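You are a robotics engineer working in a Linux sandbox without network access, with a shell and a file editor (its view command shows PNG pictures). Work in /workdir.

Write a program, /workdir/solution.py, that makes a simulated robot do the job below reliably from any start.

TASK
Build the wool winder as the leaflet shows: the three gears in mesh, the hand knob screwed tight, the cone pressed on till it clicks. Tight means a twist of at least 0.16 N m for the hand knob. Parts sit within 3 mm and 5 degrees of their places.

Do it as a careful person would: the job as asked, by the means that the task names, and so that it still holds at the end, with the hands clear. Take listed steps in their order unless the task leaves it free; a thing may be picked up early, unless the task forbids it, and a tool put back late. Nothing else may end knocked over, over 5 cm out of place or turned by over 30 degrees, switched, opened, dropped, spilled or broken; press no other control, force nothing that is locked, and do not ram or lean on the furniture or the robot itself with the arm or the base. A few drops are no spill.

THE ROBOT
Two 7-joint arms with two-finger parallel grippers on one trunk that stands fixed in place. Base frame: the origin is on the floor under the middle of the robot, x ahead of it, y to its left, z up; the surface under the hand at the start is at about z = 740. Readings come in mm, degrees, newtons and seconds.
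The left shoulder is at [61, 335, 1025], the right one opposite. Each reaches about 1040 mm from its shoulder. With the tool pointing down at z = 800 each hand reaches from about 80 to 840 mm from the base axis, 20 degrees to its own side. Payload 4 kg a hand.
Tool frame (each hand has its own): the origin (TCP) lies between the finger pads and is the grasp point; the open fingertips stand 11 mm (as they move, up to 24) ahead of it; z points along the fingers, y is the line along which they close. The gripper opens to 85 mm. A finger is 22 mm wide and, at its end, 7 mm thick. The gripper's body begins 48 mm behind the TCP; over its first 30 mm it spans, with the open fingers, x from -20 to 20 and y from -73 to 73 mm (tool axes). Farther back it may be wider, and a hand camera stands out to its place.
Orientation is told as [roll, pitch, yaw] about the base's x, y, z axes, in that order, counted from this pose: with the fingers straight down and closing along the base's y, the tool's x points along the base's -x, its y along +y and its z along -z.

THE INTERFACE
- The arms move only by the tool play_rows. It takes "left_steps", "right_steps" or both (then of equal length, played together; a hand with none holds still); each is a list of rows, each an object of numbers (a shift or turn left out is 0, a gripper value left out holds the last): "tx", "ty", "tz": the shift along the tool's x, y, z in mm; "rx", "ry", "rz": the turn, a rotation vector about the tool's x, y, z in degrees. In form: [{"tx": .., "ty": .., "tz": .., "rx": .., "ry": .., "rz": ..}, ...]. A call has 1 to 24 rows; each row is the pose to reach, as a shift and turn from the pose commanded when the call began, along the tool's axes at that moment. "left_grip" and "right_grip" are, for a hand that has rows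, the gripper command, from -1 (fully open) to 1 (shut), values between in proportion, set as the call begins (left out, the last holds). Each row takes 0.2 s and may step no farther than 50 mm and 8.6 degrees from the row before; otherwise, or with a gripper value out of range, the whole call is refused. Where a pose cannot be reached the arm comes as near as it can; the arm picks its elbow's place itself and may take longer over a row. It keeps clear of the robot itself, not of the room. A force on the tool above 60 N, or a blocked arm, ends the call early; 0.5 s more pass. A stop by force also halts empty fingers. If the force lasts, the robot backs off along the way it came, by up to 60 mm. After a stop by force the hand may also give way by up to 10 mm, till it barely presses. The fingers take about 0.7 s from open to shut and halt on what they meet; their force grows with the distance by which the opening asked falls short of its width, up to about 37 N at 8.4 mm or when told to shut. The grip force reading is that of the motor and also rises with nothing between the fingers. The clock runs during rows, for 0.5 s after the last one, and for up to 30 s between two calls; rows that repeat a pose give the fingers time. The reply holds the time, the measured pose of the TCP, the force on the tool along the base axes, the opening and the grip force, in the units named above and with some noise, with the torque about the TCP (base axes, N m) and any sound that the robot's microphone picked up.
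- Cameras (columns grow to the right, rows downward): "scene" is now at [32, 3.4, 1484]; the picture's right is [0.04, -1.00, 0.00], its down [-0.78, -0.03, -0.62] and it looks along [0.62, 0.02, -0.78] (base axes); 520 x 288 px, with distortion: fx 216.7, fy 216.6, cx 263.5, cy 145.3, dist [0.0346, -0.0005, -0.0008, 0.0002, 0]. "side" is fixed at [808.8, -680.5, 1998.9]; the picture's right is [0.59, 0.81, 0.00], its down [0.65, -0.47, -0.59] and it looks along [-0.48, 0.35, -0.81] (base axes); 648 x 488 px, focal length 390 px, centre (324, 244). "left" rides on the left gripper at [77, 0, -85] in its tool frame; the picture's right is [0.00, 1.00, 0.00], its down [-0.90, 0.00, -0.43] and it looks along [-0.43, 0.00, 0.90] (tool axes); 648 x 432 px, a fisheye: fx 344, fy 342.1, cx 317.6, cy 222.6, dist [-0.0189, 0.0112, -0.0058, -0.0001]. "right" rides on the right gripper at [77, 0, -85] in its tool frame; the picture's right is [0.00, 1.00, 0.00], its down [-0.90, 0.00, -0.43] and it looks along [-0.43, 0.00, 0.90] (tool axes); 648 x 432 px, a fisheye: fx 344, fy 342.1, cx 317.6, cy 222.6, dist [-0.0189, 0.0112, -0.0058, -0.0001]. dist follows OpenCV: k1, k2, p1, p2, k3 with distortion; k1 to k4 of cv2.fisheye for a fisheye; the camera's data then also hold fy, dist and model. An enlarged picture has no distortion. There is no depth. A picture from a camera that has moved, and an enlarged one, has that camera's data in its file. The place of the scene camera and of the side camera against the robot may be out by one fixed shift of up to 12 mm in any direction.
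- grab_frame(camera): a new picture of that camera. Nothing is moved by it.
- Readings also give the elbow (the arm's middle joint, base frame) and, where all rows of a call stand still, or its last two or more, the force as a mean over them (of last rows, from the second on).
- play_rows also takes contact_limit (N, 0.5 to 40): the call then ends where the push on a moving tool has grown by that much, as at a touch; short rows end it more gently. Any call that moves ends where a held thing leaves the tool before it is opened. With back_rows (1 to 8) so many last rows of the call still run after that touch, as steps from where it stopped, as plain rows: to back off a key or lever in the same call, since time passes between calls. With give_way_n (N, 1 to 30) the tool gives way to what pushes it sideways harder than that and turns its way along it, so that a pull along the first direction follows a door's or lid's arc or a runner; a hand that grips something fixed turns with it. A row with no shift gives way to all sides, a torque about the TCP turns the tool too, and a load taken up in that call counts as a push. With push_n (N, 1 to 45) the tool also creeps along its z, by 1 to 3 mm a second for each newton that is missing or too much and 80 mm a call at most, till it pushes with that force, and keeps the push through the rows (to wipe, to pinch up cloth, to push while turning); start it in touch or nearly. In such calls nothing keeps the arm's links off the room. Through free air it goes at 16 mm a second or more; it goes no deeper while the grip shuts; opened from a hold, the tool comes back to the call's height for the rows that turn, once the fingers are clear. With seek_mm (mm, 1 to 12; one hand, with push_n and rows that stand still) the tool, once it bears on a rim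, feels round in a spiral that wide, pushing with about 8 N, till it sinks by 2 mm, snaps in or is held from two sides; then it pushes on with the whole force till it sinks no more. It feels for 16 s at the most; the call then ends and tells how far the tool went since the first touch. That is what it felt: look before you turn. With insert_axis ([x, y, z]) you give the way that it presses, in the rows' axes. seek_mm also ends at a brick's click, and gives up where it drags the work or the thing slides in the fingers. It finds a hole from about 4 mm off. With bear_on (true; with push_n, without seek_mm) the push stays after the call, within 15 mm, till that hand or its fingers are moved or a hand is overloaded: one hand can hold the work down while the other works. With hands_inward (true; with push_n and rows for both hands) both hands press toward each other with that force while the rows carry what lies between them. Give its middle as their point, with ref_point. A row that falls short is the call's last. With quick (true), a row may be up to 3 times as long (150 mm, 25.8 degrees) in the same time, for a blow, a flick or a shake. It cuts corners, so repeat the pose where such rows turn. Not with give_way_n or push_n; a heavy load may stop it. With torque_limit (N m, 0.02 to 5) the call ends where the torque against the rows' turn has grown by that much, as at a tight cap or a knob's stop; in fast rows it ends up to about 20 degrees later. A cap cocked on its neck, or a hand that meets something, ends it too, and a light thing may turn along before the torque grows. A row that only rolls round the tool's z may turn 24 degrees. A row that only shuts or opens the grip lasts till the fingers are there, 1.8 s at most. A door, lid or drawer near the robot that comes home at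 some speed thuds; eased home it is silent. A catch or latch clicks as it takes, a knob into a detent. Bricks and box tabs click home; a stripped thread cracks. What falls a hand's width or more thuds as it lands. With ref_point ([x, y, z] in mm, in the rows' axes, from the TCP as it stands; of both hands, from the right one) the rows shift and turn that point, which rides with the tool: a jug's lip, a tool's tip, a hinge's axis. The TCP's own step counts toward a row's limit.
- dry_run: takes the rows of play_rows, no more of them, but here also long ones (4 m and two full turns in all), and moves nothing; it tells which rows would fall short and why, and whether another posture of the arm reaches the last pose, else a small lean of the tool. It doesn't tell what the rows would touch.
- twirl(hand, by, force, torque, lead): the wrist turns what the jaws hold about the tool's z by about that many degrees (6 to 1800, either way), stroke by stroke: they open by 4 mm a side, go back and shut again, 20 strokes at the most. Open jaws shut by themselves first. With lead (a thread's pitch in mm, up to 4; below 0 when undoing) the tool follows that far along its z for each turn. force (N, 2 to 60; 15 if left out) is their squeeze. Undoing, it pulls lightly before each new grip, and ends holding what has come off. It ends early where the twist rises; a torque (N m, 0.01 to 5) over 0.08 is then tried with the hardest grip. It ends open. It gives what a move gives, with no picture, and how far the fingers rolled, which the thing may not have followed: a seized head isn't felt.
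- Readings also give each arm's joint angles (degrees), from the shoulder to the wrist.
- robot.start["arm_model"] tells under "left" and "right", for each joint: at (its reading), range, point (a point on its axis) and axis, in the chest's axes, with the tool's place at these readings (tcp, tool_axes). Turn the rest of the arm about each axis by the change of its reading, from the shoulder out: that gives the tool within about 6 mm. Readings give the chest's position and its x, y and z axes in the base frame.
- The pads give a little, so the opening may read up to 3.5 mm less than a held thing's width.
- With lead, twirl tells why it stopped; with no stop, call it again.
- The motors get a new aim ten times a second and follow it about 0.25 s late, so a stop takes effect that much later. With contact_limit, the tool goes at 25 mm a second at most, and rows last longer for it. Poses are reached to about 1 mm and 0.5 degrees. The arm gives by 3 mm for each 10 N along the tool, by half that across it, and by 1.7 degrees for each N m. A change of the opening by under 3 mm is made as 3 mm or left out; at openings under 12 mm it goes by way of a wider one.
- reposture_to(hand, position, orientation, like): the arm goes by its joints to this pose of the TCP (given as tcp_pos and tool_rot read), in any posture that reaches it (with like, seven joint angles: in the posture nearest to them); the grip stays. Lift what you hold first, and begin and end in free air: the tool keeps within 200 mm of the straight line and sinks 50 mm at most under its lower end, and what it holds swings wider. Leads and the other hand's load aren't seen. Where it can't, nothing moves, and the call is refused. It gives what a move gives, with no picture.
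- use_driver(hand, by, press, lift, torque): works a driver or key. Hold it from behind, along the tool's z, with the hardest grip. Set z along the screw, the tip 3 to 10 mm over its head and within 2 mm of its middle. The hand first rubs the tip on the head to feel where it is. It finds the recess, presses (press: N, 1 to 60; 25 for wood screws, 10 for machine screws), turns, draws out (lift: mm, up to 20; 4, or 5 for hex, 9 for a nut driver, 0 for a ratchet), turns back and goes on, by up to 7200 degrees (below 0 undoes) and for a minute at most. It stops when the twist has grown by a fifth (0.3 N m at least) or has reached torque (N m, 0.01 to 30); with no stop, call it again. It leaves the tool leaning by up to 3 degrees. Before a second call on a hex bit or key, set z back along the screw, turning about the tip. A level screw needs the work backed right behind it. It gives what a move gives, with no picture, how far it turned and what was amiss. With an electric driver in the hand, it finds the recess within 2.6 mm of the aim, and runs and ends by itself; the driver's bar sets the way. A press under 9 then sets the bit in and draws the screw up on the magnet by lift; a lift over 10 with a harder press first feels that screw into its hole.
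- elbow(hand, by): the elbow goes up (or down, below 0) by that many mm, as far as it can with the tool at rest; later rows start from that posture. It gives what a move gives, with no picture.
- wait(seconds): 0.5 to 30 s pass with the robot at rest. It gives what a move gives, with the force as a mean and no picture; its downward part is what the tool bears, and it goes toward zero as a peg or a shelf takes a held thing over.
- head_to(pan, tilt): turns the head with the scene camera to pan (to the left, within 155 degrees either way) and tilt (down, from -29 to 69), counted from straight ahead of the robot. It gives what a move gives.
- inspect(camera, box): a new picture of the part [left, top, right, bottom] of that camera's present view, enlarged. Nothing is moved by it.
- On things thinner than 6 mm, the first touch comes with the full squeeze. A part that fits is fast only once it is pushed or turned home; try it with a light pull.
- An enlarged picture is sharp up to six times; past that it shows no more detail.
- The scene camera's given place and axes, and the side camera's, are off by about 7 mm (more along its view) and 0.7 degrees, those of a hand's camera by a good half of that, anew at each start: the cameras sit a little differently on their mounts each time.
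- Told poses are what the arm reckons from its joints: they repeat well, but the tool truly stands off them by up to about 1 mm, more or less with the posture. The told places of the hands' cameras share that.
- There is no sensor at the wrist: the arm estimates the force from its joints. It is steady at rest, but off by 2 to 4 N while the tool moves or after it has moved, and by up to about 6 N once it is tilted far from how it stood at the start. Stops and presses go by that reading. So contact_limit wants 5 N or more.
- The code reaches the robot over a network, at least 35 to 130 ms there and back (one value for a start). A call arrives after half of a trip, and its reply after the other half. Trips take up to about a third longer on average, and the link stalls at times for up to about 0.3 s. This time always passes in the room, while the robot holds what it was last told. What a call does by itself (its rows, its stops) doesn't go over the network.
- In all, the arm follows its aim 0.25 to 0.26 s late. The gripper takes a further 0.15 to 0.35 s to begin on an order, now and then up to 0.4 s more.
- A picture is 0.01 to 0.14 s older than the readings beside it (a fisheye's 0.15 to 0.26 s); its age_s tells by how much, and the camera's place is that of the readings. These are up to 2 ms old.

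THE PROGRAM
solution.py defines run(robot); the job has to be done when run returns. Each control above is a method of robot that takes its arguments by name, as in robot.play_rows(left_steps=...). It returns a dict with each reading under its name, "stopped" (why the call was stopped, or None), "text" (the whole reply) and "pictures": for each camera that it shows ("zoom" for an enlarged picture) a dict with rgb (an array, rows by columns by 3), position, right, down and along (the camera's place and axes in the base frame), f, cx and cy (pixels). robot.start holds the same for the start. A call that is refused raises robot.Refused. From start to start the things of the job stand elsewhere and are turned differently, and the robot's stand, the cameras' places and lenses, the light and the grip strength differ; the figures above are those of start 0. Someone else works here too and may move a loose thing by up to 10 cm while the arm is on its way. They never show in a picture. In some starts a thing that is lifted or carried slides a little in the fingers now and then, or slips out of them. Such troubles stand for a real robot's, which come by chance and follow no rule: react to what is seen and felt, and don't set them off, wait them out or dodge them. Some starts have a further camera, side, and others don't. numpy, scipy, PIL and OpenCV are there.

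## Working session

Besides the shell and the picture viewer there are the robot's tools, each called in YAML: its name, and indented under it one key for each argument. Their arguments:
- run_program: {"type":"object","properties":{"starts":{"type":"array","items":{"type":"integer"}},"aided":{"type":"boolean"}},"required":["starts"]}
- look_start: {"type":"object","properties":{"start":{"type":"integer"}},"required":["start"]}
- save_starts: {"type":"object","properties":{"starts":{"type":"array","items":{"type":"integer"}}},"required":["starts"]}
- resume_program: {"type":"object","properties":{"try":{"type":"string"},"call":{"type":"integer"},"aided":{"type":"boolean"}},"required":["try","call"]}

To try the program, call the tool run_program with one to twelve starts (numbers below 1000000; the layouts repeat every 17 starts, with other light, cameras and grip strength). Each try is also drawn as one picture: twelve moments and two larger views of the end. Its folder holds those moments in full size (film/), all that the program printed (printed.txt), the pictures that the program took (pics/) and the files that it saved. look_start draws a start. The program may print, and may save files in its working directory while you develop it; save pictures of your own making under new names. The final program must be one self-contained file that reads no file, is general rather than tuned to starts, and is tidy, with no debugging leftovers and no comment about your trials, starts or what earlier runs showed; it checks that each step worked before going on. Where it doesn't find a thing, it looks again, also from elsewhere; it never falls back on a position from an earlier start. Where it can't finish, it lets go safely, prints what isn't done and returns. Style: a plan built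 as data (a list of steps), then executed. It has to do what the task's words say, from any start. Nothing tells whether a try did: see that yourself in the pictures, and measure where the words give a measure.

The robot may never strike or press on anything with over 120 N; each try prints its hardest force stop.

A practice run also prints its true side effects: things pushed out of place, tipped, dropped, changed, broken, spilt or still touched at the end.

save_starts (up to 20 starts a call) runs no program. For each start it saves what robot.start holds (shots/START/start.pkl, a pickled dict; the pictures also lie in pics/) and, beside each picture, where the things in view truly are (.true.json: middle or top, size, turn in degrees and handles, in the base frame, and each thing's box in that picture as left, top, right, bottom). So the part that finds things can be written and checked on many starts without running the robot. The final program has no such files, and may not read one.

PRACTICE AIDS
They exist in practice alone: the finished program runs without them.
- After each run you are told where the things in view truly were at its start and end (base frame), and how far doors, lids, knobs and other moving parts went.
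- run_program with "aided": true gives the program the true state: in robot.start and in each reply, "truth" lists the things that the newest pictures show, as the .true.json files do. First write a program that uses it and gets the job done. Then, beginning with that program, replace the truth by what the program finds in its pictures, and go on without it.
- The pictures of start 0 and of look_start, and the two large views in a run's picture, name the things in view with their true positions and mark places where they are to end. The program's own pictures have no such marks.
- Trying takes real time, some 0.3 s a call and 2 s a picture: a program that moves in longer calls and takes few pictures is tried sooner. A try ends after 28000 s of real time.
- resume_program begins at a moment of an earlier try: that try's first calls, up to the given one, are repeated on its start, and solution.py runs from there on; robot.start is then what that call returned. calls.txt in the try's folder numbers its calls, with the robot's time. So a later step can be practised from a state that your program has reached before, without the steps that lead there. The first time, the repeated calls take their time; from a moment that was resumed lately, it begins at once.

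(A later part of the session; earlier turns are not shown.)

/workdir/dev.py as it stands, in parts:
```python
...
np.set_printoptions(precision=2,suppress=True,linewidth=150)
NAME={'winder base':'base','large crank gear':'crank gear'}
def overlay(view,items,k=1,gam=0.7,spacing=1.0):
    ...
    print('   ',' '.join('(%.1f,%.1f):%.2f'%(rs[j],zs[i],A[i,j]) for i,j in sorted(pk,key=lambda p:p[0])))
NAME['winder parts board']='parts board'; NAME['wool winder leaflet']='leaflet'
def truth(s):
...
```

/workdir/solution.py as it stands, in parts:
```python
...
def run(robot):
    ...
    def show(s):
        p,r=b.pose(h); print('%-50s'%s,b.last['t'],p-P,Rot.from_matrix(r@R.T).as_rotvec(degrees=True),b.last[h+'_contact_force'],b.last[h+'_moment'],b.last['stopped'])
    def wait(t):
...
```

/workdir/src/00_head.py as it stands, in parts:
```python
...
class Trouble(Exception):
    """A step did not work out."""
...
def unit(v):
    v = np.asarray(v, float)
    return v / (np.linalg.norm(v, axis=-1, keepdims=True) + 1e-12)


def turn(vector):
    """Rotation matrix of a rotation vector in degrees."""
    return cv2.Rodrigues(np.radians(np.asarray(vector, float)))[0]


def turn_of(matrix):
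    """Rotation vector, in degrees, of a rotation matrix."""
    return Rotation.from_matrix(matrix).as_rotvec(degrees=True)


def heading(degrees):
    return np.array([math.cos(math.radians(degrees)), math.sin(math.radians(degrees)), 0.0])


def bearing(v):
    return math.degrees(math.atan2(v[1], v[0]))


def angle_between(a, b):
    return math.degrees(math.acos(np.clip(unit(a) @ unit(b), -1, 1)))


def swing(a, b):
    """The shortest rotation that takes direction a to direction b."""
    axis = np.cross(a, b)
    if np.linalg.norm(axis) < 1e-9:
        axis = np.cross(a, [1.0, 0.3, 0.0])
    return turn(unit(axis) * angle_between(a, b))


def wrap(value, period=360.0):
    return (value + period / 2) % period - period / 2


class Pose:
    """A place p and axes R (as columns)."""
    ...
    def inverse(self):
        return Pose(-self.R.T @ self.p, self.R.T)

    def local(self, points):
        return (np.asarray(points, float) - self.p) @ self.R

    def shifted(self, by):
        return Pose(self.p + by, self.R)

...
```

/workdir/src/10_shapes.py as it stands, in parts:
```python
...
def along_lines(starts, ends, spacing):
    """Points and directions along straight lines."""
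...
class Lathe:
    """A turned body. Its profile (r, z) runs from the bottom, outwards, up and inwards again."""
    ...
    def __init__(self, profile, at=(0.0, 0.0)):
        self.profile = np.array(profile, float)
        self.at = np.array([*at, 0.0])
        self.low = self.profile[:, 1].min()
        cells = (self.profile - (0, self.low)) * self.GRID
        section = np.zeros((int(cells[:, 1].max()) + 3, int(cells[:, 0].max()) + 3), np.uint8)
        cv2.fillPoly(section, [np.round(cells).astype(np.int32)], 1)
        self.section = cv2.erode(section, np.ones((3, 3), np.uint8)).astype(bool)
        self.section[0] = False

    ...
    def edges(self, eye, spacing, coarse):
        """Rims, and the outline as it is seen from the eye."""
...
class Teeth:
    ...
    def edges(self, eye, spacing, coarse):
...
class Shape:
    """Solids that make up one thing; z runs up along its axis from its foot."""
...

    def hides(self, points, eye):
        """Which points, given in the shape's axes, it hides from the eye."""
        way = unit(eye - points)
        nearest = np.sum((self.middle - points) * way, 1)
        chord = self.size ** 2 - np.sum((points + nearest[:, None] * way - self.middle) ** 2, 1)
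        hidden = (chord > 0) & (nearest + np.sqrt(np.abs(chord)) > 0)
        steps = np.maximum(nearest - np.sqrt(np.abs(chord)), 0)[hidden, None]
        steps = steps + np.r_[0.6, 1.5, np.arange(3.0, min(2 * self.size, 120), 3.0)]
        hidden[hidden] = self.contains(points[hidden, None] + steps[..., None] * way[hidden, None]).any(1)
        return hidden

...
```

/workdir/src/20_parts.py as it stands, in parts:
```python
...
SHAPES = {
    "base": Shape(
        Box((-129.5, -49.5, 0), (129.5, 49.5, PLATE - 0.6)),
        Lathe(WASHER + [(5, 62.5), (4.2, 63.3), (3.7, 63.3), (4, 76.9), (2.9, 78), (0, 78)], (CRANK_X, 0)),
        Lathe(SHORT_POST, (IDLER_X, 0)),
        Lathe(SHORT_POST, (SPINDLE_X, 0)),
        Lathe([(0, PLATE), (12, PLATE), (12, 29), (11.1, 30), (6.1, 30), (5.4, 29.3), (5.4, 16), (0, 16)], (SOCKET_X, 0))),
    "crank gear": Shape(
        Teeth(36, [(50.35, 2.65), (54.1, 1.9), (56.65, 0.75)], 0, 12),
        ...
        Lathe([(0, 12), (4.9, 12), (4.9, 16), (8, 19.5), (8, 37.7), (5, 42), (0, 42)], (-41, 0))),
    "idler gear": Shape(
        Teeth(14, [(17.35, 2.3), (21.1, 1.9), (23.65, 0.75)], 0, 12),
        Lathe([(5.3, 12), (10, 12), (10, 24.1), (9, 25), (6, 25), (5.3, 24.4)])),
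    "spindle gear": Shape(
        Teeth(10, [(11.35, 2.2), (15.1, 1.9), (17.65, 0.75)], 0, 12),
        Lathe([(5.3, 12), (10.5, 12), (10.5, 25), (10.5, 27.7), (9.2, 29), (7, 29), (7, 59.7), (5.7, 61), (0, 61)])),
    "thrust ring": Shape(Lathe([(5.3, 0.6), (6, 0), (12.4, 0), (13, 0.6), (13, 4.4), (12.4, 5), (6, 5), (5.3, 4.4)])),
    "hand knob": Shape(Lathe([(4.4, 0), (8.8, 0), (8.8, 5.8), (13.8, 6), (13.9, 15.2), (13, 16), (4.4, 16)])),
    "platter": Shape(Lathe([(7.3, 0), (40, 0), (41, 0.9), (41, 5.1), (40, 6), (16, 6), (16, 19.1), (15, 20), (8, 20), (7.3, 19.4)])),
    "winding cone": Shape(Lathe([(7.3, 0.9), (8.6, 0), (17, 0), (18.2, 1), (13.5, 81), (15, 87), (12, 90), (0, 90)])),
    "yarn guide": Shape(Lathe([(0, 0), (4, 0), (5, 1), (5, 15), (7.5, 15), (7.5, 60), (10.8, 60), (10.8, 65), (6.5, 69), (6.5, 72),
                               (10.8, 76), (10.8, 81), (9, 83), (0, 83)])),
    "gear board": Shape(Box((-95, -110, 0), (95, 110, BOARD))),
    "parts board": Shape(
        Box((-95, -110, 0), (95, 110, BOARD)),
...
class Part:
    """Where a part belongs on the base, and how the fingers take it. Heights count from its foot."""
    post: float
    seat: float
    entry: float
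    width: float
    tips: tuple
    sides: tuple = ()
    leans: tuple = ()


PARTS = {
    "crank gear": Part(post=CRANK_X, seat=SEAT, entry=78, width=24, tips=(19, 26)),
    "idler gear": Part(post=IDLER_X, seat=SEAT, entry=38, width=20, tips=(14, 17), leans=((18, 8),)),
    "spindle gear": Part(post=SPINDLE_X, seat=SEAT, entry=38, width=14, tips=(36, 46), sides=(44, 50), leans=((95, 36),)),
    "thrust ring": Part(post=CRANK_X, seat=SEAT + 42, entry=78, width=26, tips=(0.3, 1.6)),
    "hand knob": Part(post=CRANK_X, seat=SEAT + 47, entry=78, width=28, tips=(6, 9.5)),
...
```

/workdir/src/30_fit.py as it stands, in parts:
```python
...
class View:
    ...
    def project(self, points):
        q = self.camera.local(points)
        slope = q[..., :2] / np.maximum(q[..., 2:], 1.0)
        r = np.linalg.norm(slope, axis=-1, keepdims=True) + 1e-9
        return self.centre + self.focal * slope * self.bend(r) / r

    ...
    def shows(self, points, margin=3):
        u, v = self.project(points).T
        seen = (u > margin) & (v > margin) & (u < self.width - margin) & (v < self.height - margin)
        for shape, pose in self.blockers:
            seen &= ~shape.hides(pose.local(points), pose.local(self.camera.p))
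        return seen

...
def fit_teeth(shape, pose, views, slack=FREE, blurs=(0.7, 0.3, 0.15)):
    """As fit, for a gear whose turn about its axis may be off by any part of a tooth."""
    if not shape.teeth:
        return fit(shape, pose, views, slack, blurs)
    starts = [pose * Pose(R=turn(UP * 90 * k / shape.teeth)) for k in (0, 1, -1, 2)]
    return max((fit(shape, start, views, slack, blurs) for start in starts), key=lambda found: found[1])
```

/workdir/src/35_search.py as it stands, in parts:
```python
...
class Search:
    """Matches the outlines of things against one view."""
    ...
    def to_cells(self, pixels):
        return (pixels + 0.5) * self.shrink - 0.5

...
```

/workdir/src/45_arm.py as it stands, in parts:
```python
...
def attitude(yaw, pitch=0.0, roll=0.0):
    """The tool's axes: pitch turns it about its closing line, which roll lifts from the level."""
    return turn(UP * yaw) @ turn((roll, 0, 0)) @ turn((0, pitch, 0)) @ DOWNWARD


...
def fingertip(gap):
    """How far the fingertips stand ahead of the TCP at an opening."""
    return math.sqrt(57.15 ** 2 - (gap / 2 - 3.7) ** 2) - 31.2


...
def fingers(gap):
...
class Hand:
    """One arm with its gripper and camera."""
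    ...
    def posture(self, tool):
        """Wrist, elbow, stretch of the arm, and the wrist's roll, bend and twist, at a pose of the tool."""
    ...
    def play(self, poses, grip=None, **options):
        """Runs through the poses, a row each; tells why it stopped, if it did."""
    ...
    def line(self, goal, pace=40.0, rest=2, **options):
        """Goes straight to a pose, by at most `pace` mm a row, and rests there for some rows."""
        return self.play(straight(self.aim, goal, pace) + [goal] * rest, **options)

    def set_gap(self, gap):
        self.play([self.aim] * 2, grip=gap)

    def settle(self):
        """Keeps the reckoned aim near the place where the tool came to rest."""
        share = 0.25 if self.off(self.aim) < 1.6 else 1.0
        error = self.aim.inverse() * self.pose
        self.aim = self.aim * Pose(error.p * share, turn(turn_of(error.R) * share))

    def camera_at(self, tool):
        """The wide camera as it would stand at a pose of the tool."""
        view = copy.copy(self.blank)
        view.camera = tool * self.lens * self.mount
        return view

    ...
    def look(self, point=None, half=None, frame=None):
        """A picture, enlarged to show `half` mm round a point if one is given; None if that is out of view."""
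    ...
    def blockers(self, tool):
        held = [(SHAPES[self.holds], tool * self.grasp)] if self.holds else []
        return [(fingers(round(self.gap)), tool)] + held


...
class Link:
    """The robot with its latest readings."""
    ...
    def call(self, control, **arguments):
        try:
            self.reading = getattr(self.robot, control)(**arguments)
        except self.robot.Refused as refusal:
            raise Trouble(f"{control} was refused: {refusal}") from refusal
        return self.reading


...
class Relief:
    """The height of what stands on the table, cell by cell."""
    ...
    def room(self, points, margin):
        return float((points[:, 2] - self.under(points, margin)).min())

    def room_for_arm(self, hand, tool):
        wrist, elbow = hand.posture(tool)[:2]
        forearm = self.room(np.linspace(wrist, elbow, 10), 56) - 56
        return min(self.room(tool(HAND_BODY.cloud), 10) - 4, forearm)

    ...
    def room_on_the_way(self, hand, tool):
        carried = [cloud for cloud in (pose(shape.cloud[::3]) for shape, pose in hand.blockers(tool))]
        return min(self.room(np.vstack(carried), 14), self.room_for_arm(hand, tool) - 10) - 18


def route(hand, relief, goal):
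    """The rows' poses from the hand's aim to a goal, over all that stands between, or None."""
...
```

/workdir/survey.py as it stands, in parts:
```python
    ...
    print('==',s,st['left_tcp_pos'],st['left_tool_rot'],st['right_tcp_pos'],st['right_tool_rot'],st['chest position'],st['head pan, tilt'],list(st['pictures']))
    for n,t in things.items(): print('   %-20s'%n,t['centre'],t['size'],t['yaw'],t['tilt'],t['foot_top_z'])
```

```bash
cd /workdir; python3 - <<'EOF'
import re
s=open('src/20_parts.py').read()
s=re.sub(r' width=[0-9.]+,','',s).replace("    width: float\n","")
open('src/20_parts.py','w').write(s)
s=open('src/10_shapes.py').read()
s=s.replace('''    def hides(self, points, eye):''','''    def width(self, low, high):
        """The greatest diameter of its turned middle between two heights."""
        radii, heights = next(s for s in self.solids if isinstance(s, Lathe)).surface_line.T
        return 2 * radii[(heights >= low) & (heights <= high)].max()

    def hides(self, points, eye):''')
s=s.replace('''        self.low = self.profile[:, 1].min()
''','''        self.low = self.profile[:, 1].min()
        self.surface_line = along_lines(self.profile[:-1], self.profile[1:], 0.5)[0]
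''')
open('src/10_shapes.py','w').write(s)
EOF
cat > src/60_bench.py <<'EOF'

# ---------------------------------------------------------------- what stands where

class Bench:
    """Knows where the things are, and moves the hands among them."""

    def __init__(self, robot):
        self.link = Link(robot)
        self.hands = [Hand(self.link, side) for side in HANDS]
        self.places = {}
        self.built = []

    def relief(self, without=None, more=()):
        things = [(name, pose) for name, pose in self.places.items() if name != without] + list(more)
        return Relief(pose(SHAPES[name].cloud) for name, pose in things)

    def assembly(self):
        """The base with the round bodies of the parts that are on it."""
        bodies = [(PARTS[name], next(s for s in SHAPES[name].solids if isinstance(s, Lathe))) for name in self.built]
        return Shape(*SHAPES["base"].solids, *(Lathe(body.profile + (0, part.seat), (part.post, 0)) for part, body in bodies),
                     spacing=12.0)

    def seat_of(self, name, yaw=0.0):
        return self.places["base"] * Pose((PARTS[name].post, 0, PARTS[name].seat), turn(UP * yaw))

    def put_base(self, pose):
        change = pose * self.places["base"].inverse() if "base" in self.places else None
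        for name in self.built:
            self.places[name] = change * self.places[name]
        self.places["base"] = pose

    def travel(self, hand, goal, grip=None):
        """Takes a hand to a pose, over everything; the other hand stands aside first."""
        for other in self.hands:
            if other is not hand:
                self.stand_aside(other)
        self.carry(hand, goal, grip)

    def stand_aside(self, hand):
        if hand.pose.p[1] * hand.outward < 400 or hand.pose.p[2] < 980:
            self.carry(hand, Pose((400, 470 * hand.outward, 1000), attitude(100 * hand.outward)))

    def carry(self, hand, goal, grip=None):
        rows = route(hand, self.relief(), goal)
        if rows is None:
            raise Trouble(f"the {hand.side} hand has no way to {goal.p.round()}")
        stopped = hand.play(rows + [goal] * 3, grip)
        hand.settle()
        if stopped or hand.off(goal) > 6:
            raise Trouble(f"the {hand.side} hand did not get to {goal.p.round()}: {stopped}")

    def vantages(self, hand, point, distance):
        """Poses of the tool from which its camera looks at a point, the handiest first."""
        relief, found = self.relief(), []
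        for yaw in range(0, 360, 20):
            for pitch in (0, 15, -15, -30):
                axes = attitude(yaw, pitch)
                tool = Pose(point - axes @ hand.lens((0, 0, distance)), axes)
                strain = hand.strain(tool)
                if strain < 1 and relief.room_on_the_way(hand, tool) > 0:
                    found.append((strain + abs(pitch) / 20 + effort(hand, tool), tool))
        return [tool for _, tool in sorted(found, key=lambda f: f[0])]

    def calibrate(self, hand):
        """Learns how the camera really sits, from the base as it shows while the wrist turns."""
        shape, base = SHAPES["base"], self.places["base"]
        relief, place = self.relief(), base((10, 0, 185))
        for _ in range(30):
            middle = bearing(place - hand.shoulder)
            tools = [Pose(place, attitude(middle + 180 + hand.outward * side)) for side in (-130, -45, 45, 130)]
            tools.sort(key=lambda tool: effort(hand, tool))
            if all(hand.strain(tool, 0.8) < 1 and relief.room_on_the_way(hand, tool) > 0 for tool in tools):
                break
            place = place + 15 * unit((hand.shoulder - place) * (1, 1, 0))
        views = []
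        for tool in sorted(tools, key=lambda tool: abs(hand.posture(tool)[5] - hand.posture(tools[0])[5])):
            self.travel(hand, tool, OPEN)
            views.append(hand.look(base((15, 0, 20)), 125))
        views = [view for view in views if view]
        pose, match = fit(shape, base, views, (10, 10, 0.01, 0.001, 0.001, 3), (5, 3.5, 2.5, 1.5, 0.7, 0.3, 0.15), hand.mount)
        log("calibrate", hand.side, pose.p, pose.yaw, match, hand.mount.p, turn_of(hand.mount.R))
        self.put_base(pose)


def effort(hand, tool):
    """A cost for getting from the present pose to another."""
    twist = hand.posture(tool)[5] - hand.posture(hand.aim)[5]
    return abs(twist) / 400 + np.linalg.norm(tool.p - hand.aim.p) / 1500

EOF
cat > src/70_grasp.py <<'EOF'

# ---------------------------------------------------------------- choosing grasps

@dataclass
class Grasp:
    """A way to take a part: the tool's pose as it shuts, and the part's pose in the tool's axes."""
    hand: Hand
    tool: Pose
    part: Pose
    width: float
    opening: float
    kind: tuple
    cost: float


def lean_of(held):
    """The angle between the fingers and the axis of the part that they hold."""
    return 180 - held.tilt


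def holds_on(name, pose):
    """All ways to set the fingers on a part: its kind, the tool's pose, the width, and a cost."""
    part, shape = PARTS[name], SHAPES[name]
    if pose.tilt < 50:
        for rank, tips in enumerate(part.tips):
            width = shape.width(tips, shape.height)
            for lean in (0, 12, -12, 25, -25):
                for yaw in range(0, 360, 15):
                    axes = swing(UP, pose.axis) @ attitude(yaw, lean)
                    tool = Pose(pose(UP * tips) - axes[:, 2] * fingertip(width), axes)
                    yield ("top", tips, lean), tool, width, 0.6 * rank + abs(lean) / 10
    elif pose.tilt < 130:
        level = unit(np.cross(UP, pose.axis))
        down = np.cross(level, pose.axis)
        for rank, height in enumerate(part.sides):
            width = shape.width(height - 11, height + 11)
            for lean in (45, 60, 75, 90):
                along = -pose.axis * math.cos(math.radians(lean)) + down * math.sin(math.radians(lean))
                for side in (1, -1):
                    axes = np.c_[np.cross(side * level, along), side * level, along]
                    for inset in (14, 10, 7, 5, 3):
                        tool = Pose(pose(UP * height) - along * (fingertip(width) - inset), axes)
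                        yield ("side", height, lean, side, inset), tool, width, 0.5 * rank + abs(lean - 60) / 60 + 5 / inset


def grasps(bench, name, pose, hands):
    """The grasps that are in reach and clear of everything, the best first."""
    around, bare = bench.relief(name, [(name, pose)]), bench.relief(name)
    found = []
    for kind, tool, width, cost in holds_on(name, pose):
        if bare.room(tool(fingers(round(width)).cloud), 2) < 1.2:
            continue
        for hand in hands:
            strain = max(hand.strain(tool), hand.strain(tool.shifted(UP * 90), 0.6))
            if strain >= 1 or around.room_for_arm(hand, tool) < 0:
                continue
            for spare in (24, 16, 11):
                cloud = tool(fingers(round(width + spare)).cloud)
                if around.room(cloud, 2) > 1:
                    tight = 0.7 * (around.room(cloud, 6) < 1) + (24 - spare) / 20
                    found.append(Grasp(hand, tool, tool.inverse() * pose, width, width + spare, kind,
                                       cost + strain + tight + effort(hand, tool)))
                    break
    return sorted(found, key=lambda grasp: grasp.cost)


def releases(bench, hand, name, held, width, poses, rise):
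    """For poses that a held part may take: a cost, the part's pose and the tool's, the best first."""
    relief, found = bench.relief(name), []
    for extra, pose in poses:
        tool = pose * held.inverse()
        strain = max(hand.strain(tool), hand.strain(tool.shifted(UP * rise), 0.6))
        if strain >= 1:
            continue
        cloud = tool(np.vstack([fingers(round(width + spare)).cloud for spare in (5, 12)]))
        cloud = cloud[np.linalg.norm(np.cross(cloud - pose.p, pose.axis), axis=1) > 14]
        if relief.room(cloud, 2) > 0.5 and relief.room_for_arm(hand, tool) > 0:
            tight = 0.7 * (relief.room(tool(HAND_BODY.cloud), 30) < 20)
            found.append((extra + strain + tight, pose, tool))
    return sorted(found, key=lambda f: f[0])

EOF
cat > src/80_build.py <<'EOF'

# ---------------------------------------------------------------- building

@dataclass(frozen=True)
class Step:
    """One picture of the leaflet: a part, how it is made fast, and the gear that it meshes with."""
    part: str
    fixing: str
    meshes: str = ""


PLAN = [
    Step("crank gear", "slide"),
    Step("idler gear", "slide", meshes="crank gear"),
    Step("spindle gear", "slide", meshes="idler gear"),
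    Step("thrust ring", "slide"),
    Step("hand knob", "screw"),
    Step("platter", "slide"),
    Step("winding cone", "click"),
    Step("yarn guide", "slide"),
]


class Builder:
    """Carries out the steps."""

    def __init__(self, bench):
        self.bench = bench

    def seatings(self, step):
        """The poses in which a part may go on, each with a cost."""
        bench, count = self.bench, SHAPES[step.part].teeth
        if step.meshes:
            mate = (bench.places["base"].inverse() * bench.places[step.meshes]).yaw * SHAPES[step.meshes].teeth / 360
            yaws = 180 + (np.arange(count) + mate * -1 + 0.5) * 360 / count
        else:
            yaws = np.arange(0, 360, 15.0)
        if step.part == "crank gear":
            return [(abs(yaw) / 30, bench.seat_of(step.part, yaw)) for yaw in wrap(yaws) if abs(yaw) <= 105]
        return [(0.0, bench.seat_of(step.part, yaw)) for yaw in yaws]

    def ways_on(self, step, hand, held, width):
        if step.fixing == "screw" and lean_of(held) > 4:
            return []
        part = PARTS[step.part]
        return releases(self.bench, hand, step.part, held, width, self.seatings(step), part.entry - part.seat + 35)

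    def choose(self, step, pose):
        """The best grasp with which a part goes from a pose straight to its place, or None."""
        best, known = (math.inf, None), {}
        for grasp in grasps(self.bench, step.part, pose, self.bench.hands):
            if grasp.cost > best[0]:
                break
            key = (grasp.hand.side, grasp.kind, round(grasp.part.yaw) if step.part == "crank gear" else 0)
            if key not in known:
                known[key] = self.ways_on(step, grasp.hand, grasp.part, grasp.width)
            if known[key] and grasp.cost + known[key][0][0] < best[0]:
                best = (grasp.cost + known[key][0][0], grasp)
        return best[1]

    def take(self, name, grasp):
        bench, hand, shape = self.bench, grasp.hand, SHAPES[name]
        above = grasp.tool.shifted(UP * 60)
        above = above.shifted(UP * max(0, -bench.relief().room_on_the_way(hand, above)))
        bench.travel(hand, above, OPEN)
        before = bench.places[name]
        view = hand.look(before(shape.middle), shape.size + 8)
        pose, match = fit(shape, before, [view], (5, 5, 1, 3, 3, 5), (2.0, 1.2, 0.7, 0.3, 0.15))
        log("take", name, grasp.hand.side, grasp.kind, grasp.opening, pose.p, pose.tilt, pose.p - before.p, match, view=(view, shape, pose))
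        bench.places[name] = pose
        tool = pose * grasp.part.inverse()
        hand.line(tool.shifted(UP * (above.p[2] - tool.p[2])), grip=grasp.opening, rest=3)
        stopped = hand.line(tool, pace=5, contact_limit=8)
        log("down", stopped, hand.pose.p - tool.p)
        hand.play([hand.aim] * 4, grip=0)
        log("gap", hand.gap, grasp.width, bench.link.reading[hand.side + "_finger_force"])
        hand.holds, hand.grasp = name, hand.pose.inverse() * pose
        del bench.places[name]
        hand.line(hand.aim.shifted(UP * 30), pace=10)
        self.check_hold(hand)

    def check_hold(self, hand):
        shape = SHAPES[hand.holds]
        view = hand.look(hand.pose(hand.grasp(shape.middle)), shape.size + 6, frame=hand.pose)
        view.blockers = view.blockers[:1]
        held, match = fit(shape, hand.grasp, [view], (1.5, 0.4, 1.0, 1, 3, 3), (1.2, 0.7, 0.3, 0.15))
        log("held", held.p, held.p - hand.grasp.p, turn_of(held.R @ hand.grasp.R.T), match, hand.gap, view=(view, shape, held))
        hand.grasp = held

    def put_on(self, step, hand, width):
        bench, name, part, shape = self.bench, step.part, PARTS[step.part], SHAPES[step.part]
        _, pose, tool = min(self.ways_on(step, hand, hand.grasp, width), key=lambda way: way[0] + effort(hand, way[2]))
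        rise = UP * (part.entry - part.seat)
        mouth = pose.p + rise
        beside = self.beside(hand, tool.shifted(rise), mouth)
        bench.travel(hand, beside)
        view = hand.look(mouth - UP * 12, 50)
        view.blockers += [(SHAPES[gear], bench.places[gear].shifted(-UP * 0.7)) for gear in bench.built if SHAPES[gear].teeth and False]
        assembly = bench.assembly()
        base, match = fit(assembly, bench.places["base"], [view], (3, 3, 0.3, 0.001, 0.001, 0.5), (2.0, 1.2, 0.7, 0.3, 0.15))
        log("base", base.p, base.yaw, base((part.post, 0, part.entry)) - mouth, match, view=(view, assembly, base))
        bench.put_base(base)
        if step.meshes:
            mate, match = fit_teeth(SHAPES[step.meshes], bench.places[step.meshes], [view], (0.3, 0.3, 0.3, 0.01, 0.01, 20))
            log("mate", mate.yaw - bench.places[step.meshes].yaw, match, view=(view, SHAPES[step.meshes], mate))
            bench.places[step.meshes] = mate
        for _ in range(1):
            self.check_hold(hand)
            pose = min((p for _, p in self.seatings(step)), key=lambda p: np.linalg.norm(turn_of(p.R @ pose.R.T)))
            tool = pose * hand.grasp.inverse()
            over = tool.shifted(rise + UP * 6)
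            hand.line(over.shifted(UP * (beside.p[2] - over.p[2])), pace=20, rest=0)
            hand.line(over, pace=15)
        log("over", hand.pose.p - over.p)
        getattr(self, step.fixing)(step, hand, tool)
        hand.set_gap(width + 12)
        hand.holds = None
        bench.places[name] = pose
        hand.line(hand.aim.shifted(UP * 70), pace=15, rest=3)
        hand.set_gap(OPEN)
        view = hand.look(pose(shape.middle), shape.size + 8)
        seen, match = fit_teeth(shape, pose, [view], (1, 1, 10, 3, 3, 10), (2.0, 1.2, 0.7, 0.3, 0.15))
        log("SEATED", name, seen.p - pose.p, seen.tilt, seen.yaw - pose.yaw, match, view=(view, shape, seen))
        bench.places[name] = Pose(pose.p, turn(UP * seen.yaw))
        bench.built.append(name)

    def beside(self, hand, tool, mouth):
        """A pose near the tool's from which the camera sees past the held part to where it goes on."""
        relief, found = self.bench.relief(), []
        ring = mouth + np.array([16 * heading(a) - UP * z for a in range(0, 360, 30) for z in (0, 15)])
        for direction in range(0, 360, 45):
            for distance in (SHAPES[hand.holds].radius + 14, SHAPES[hand.holds].radius + 36):
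                pose = tool.shifted(heading(direction) * distance + UP * 22)
                pose = pose.shifted(UP * max(0, -relief.room_on_the_way(hand, pose)))
                view = hand.camera_at(pose)
                view.blockers = hand.blockers(pose)
                slant = angle_between(view.camera.p - mouth, UP)
                if hand.strain(pose, 0.4) < 1:
                    found.append((4 * (1 - view.shows(ring, 50).mean()) + abs(slant - 15) / 40 + np.linalg.norm(pose.p - tool.p) / 100, pose))
        return min(found, key=lambda f: f[0])[1]

    def report(self, hand, tool, what):
        r = self.bench.link.reading
        log(what, r["stopped"], hand.pose.p - tool.p, r[hand.side + "_contact_force"], r[hand.side + "_moment"], hand.gap,
            [l for l in r["text"].split("\n") if not l.startswith(("left_", "right_", "chest", "head", "t:"))])

    def slide(self, step, hand, tool):
        hand.line(tool.shifted(-UP * 1.0), pace=2.5, contact_limit=8)
        self.report(hand, tool, "slide")

    def screw(self, step, hand, tool):
        hand.line(tool.shifted(-UP * 1.0), pace=1.5, contact_limit=6)
        self.report(hand, tool, "screw on")
        for k in range(6):
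            r = self.bench.link.call("twirl", hand=hand.side, by=1080, force=20, torque=0.22, lead=1.25)
            hand.aim = hand.pose
            self.report(hand, tool, "twirl")
            if r["stopped"] or "twist" in r["text"]:
                break

    def click(self, step, hand, tool):
        hand.line(tool.shifted(-UP * 1.0), pace=1.5, contact_limit=8)
        self.report(hand, tool, "cone on")
        for force in (15, 25, 35, 45):
            hand.play([hand.aim] * 8, push_n=force)
            self.report(hand, tool, "push")
            if "click" in self.bench.link.reading["text"]:
                break
        hand.line(hand.aim.shifted(UP * force * 0.25), pace=3)
        self.report(hand, tool, "eased")

    def do(self, step):
        grasp = self.choose(step, self.bench.places[step.part])
        self.take(step.part, grasp)
        self.put_on(step, grasp.hand, grasp.width)

EOF
cat > devtail.py <<'EOF'

import pickle, traceback, os
from PIL import Image
np.set_printoptions(precision=2, suppress=True, linewidth=170)
_n=[0]; _views=[]
def log(*a, view=None):
    _n[0]+=1
    print('#%d'%_n[0], *[round(float(x),2) if isinstance(x,(float,np.floating)) else x for x in a], flush=True)
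    if view is not None and view[0] is not None:
        v,shape,pose=view
        im=(255*(v.rgb/255.)**.7).astype(np.uint8).copy()
        P=pose(shape.edges(pose.local(v.camera.p),1.5)[0]); P=P[v.shows(P)]
        for u,w in v.project(P): cv2.circle(im,(int(u*16),int(w*16)),12,(255,0,255),-1,cv2.LINE_AA,4)
        Image.fromarray(im).save('o%03d_%s.jpg'%(_n[0],str(a[0]).replace(' ','_')),quality=85)
NAME={'winder base':'base','large crank gear':'crank gear','winder parts board':'parts board','wool winder leaflet':'leaflet'}
def truth_places(robot,bench):
    T={NAME.get(t['name'],t['name']):t for t in robot.start['truth']}
    for n in ('base','gear board','parts board','leaflet'):
        if n in T: bench.places[n]=Pose(np.r_[T[n]['centre'][:2],TABLE],turn(UP*T[n]['yaw']))
    for n in PARTS:
        bench.places[n]=Pose(np.r_[T[n]['centre'][:2],T[n]['foot_top_z'][0]],turn(UP*T[n]['yaw']))
    return T
def run(robot):
    bench=Bench(robot); T=truth_places(robot,bench)
    for hand in bench.hands[::-1]: bench.calibrate(hand)
    b=Builder(bench)
    for step in PLAN:
        n=step.part
        if T[n]['tilt']>3:
            c=np.array(T[n]['centre']); hand=bench.hands[0 if c[1]>0 else 1]
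            bench.travel(hand,bench.vantages(hand,c,280)[0],OPEN); v=hand.look(c,SHAPES[n].size+20); S=Search(v)
            cands=[fit_teeth(SHAPES[n],p,[v],(5,5,5,10,10,10),(2.5,1.5,.7,.3,.15)) for _,p in S.around(n,np.round(S.to_cells(v.project(c))).astype(int),10)]
            p,q=max(cands,key=lambda f:f[1]); log('found',n,p(SHAPES[n].middle),p.tilt,[round(c[1],2) for c in cands],view=(v,SHAPES[n],p)); bench.places[n]=p
        b.do(step)
    for hand in bench.hands: bench.stand_aside(hand)
EOF
cat > build.sh <<'EOF'
#!/bin/sh
cd /workdir; cat src/*.py ${1:-devtail.py} > solution.py; python3 -m py_compile solution.py
EOF
chmod +x build.sh; ./build.sh
```

```text
(no output)
```

run_program:
  starts: [13]
  aided: true

```text
start 13: the program crashed; ended at 139 s after 63 calls; force stops 0; side effects: none; picture: runs/007_start13/film.png
truly, at the start (base frame, mm): winder base middle [569.0, -167.0, 779.0], turned -18.0 degrees; large crank gear middle [677.0, 222.0, 769.0], turned -169.0 degrees; idler gear middle [557.0, 242.0, 760.0], turned -63.0 degrees; spindle gear middle [619.0, 84.0, 778.0], turned 39.0 degrees; thrust ring middle [638.0, -435.0, 757.0], turned -95.0 degrees; platter middle [700.0, -345.0, 758.0], turned -95.0 degrees; yarn guide middle [707.0, -446.0, 790.0], turned -95.0 degrees; hand knob middle [545.0, -382.0, 756.0], turned -166.0 degrees; winding cone middle [586.0, -330.0, 793.0], turned -95.0 degrees; gear board middle [621.0, 165.0, 744.0], turned -90.0 degrees; winder parts board middle [642.0, -380.0, 752.0], turned -95.0 degrees
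truly, at the end (base frame, mm): winder base middle [569.0, -167.0, 779.0], turned -18.0 degrees; large crank gear middle [505.0, -146.0, 777.0], turned -19.0 degrees; idler gear middle [576.0, -170.0, 768.0], turned 25.0 degrees; spindle gear middle [619.0, 84.0, 778.0], turned 39.0 degrees; thrust ring middle [638.0, -435.0, 757.0], turned -95.0 degrees; platter middle [700.0, -345.0, 758.0], turned -95.0 degrees; yarn guide middle [707.0, -446.0, 790.0], turned -95.0 degrees; hand knob middle [545.0, -382.0, 756.0], turned -166.0 degrees; winding cone middle [586.0, -330.0, 793.0], turned -95.0 degrees; gear board middle [621.0, 165.0, 744.0], turned -90.0 degrees; wool winder leaflet middle [901.0, -113.0, 873.0], turned -96.0 degrees; winder parts board middle [642.0, -380.0, 752.0], turned -95.0 degrees
#1 calibrate right [ 569.03 -167.69  740.  ] -18.18 0.34 [ 1.05  3.74 -8.98] [-0.2  -0.29 -0.14]
#2 calibrate left [ 569.76 -167.93  740.  ] -18.2 0.4 [-3.63 -2.04  7.67] [0.3  0.04 0.08]
#3 take crank gear left ('top', 19, 0) 48.0 [677.88 221.43 748.3 ] 0.22 [ 0.88 -0.57  0.3 ] 0.79
#4 down None [-0.37  0.33 -0.04]
#5 gap 24.1 24.0 47.7
#6 held [ 0.01  0.87 44.49] [0.04 0.45 0.19] [ 0.05  0.03 -0.03] 0.7 24.1
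#7 base [ 570.43 -167.61  740.04] -18.22 [0.67 0.33 0.04] 0.62
#8 held [-0.71 -0.33 44.57] [-0.71 -1.2   0.08] [-0.09 -0.19  3.03] 0.76 23.7
#9 over [-0.21 -0.16 -0.31]
#10 slide None [-0.11  0.44  0.29] [0.4, 1.5, 2.5] [-0.02, 0.2, -0.12] 23.7 ["left joints allow a turn about the tool's z of: [100.0, -290.0]"]
#11 SEATED crank gear [-0.44 -0.3   0.18] 0.25 -0.36 0.8
#12 take idler gear left ('top', 14, 12) 44.0 [558.01 241.15 747.93] 0.09 [ 1.01 -0.85 -0.07] 0.83
#13 down None [-0.39  0.07  0.04]
#14 gap 19.6 20.0 47.5
#15 held [-3.03 -0.52 39.42] [-0.05 -0.41 -0.29] [ 0.08  0.1  -0.04] 0.74 19.6
#16 base [ 569.64 -168.4   740.17] -18.15 [-0.79 -0.79  0.13] 0.71
#17 mate 0.0 0.86
#18 held [-2.15  0.25 39.68] [0.89 0.77 0.27] [ 0.11  0.04 -0.08] 0.74 19.6
#19 over [-0.05  0.11  0.13]
#20 slide None [ 0.05 -0.09  0.63] [-1.4, 1.2, 5.7] [-0.07, -0.04, -0.02] 19.2 ["left joints allow a turn about the tool's z of: [210.0, -190.0]"]
#21 SEATED idler gear [-0.13  0.2   0.18] 0.16 3.74 0.8
Traceback (most recent call last):
  File "solution.py", line 1206, in run
    b.do(step)
    ~~~~^^^^^^
  File "solution.py", line 1170, in do
    self.take(step.part, grasp)
    ~~~~~~~~~^^^^^^^^^^^^^^^^^^
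  File "solution.py", line 1061, in take
    bench.travel(hand, above, OPEN)
    ~~~~~~~~~~~~^^^^^^^^^^^^^^^^^^^
  File "solution.py", line 863, in travel
    self.carry(hand, goal, grip)
    ~~~~~~~~~~^^^^^^^^^^^^^^^^^^
  File "solution.py", line 876, in carry
    raise Trouble(f"the {hand.side} hand did not get to {goal.p.round()}: {stopped}")
<run_path>.Trouble: the right hand did not get to [619.  84. 870.]: None
```

```bash
cd /workdir; cat $(ls -d runs/* | tail -1)/printed.txt
```

```text
#1 calibrate right [ 569.03 -167.69  740.  ] -18.18 0.34 [ 1.05  3.74 -8.98] [-0.2  -0.29 -0.14]
#2 calibrate left [ 569.76 -167.93  740.  ] -18.2 0.4 [-3.63 -2.04  7.67] [0.3  0.04 0.08]
#3 take crank gear left ('top', 19, 0) 48.0 [677.88 221.43 748.3 ] 0.22 [ 0.88 -0.57  0.3 ] 0.79
#4 down None [-0.37  0.33 -0.04]
#5 gap 24.1 24.0 47.7
#6 held [ 0.01  0.87 44.49] [0.04 0.45 0.19] [ 0.05  0.03 -0.03] 0.7 24.1
#7 base [ 570.43 -167.61  740.04] -18.22 [0.67 0.33 0.04] 0.62
#8 held [-0.71 -0.33 44.57] [-0.71 -1.2   0.08] [-0.09 -0.19  3.03] 0.76 23.7
#9 over [-0.21 -0.16 -0.31]
#10 slide None [-0.11  0.44  0.29] [0.4, 1.5, 2.5] [-0.02, 0.2, -0.12] 23.7 ["left joints allow a turn about the tool's z of: [100.0, -290.0]"]
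#11 SEATED crank gear [-0.44 -0.3   0.18] 0.25 -0.36 0.8
#12 take idler gear left ('top', 14, 12) 44.0 [558.01 241.15 747.93] 0.09 [ 1.01 -0.85 -0.07] 0.83
#13 down None [-0.39  0.07  0.04]
#14 gap 19.6 20.0 47.5
#15 held [-3.03 -0.52 39.42] [-0.05 -0.41 -0.29] [ 0.08  0.1  -0.04] 0.74 19.6
#16 base [ 569.64 -168.4   740.17] -18.15 [-0.79 -0.79  0.13] 0.71
#17 mate 0.0 0.86
#18 held [-2.15  0.25 39.68] [0.89 0.77 0.27] [ 0.11  0.04 -0.08] 0.74 19.6
#19 over [-0.05  0.11  0.13]
#20 slide None [ 0.05 -0.09  0.63] [-1.4, 1.2, 5.7] [-0.07, -0.04, -0.02] 19.2 ["left joints allow a turn about the tool's z of: [210.0, -190.0]"]
#21 SEATED idler gear [-0.13  0.2   0.18] 0.16 3.74 0.8
Traceback (most recent call last):
  File "solution.py", line 1206, in run
    b.do(step)
    ~~~~^^^^^^
  File "solution.py", line 1170, in do
    self.take(step.part, grasp)
    ~~~~~~~~~^^^^^^^^^^^^^^^^^^
  File "solution.py", line 1061, in take
    bench.travel(hand, above, OPEN)
    ~~~~~~~~~~~~^^^^^^^^^^^^^^^^^^^
  File "solution.py", line 863, in travel
    self.carry(hand, goal, grip)
    ~~~~~~~~~~^^^^^^^^^^^^^^^^^^
  File "solution.py", line 876, in carry
    raise Trouble(f"the {hand.side} hand did not get to {goal.p.round()}: {stopped}")
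<run_path>.Trouble: the right hand did not get to [619.  84. 870.]: None
```

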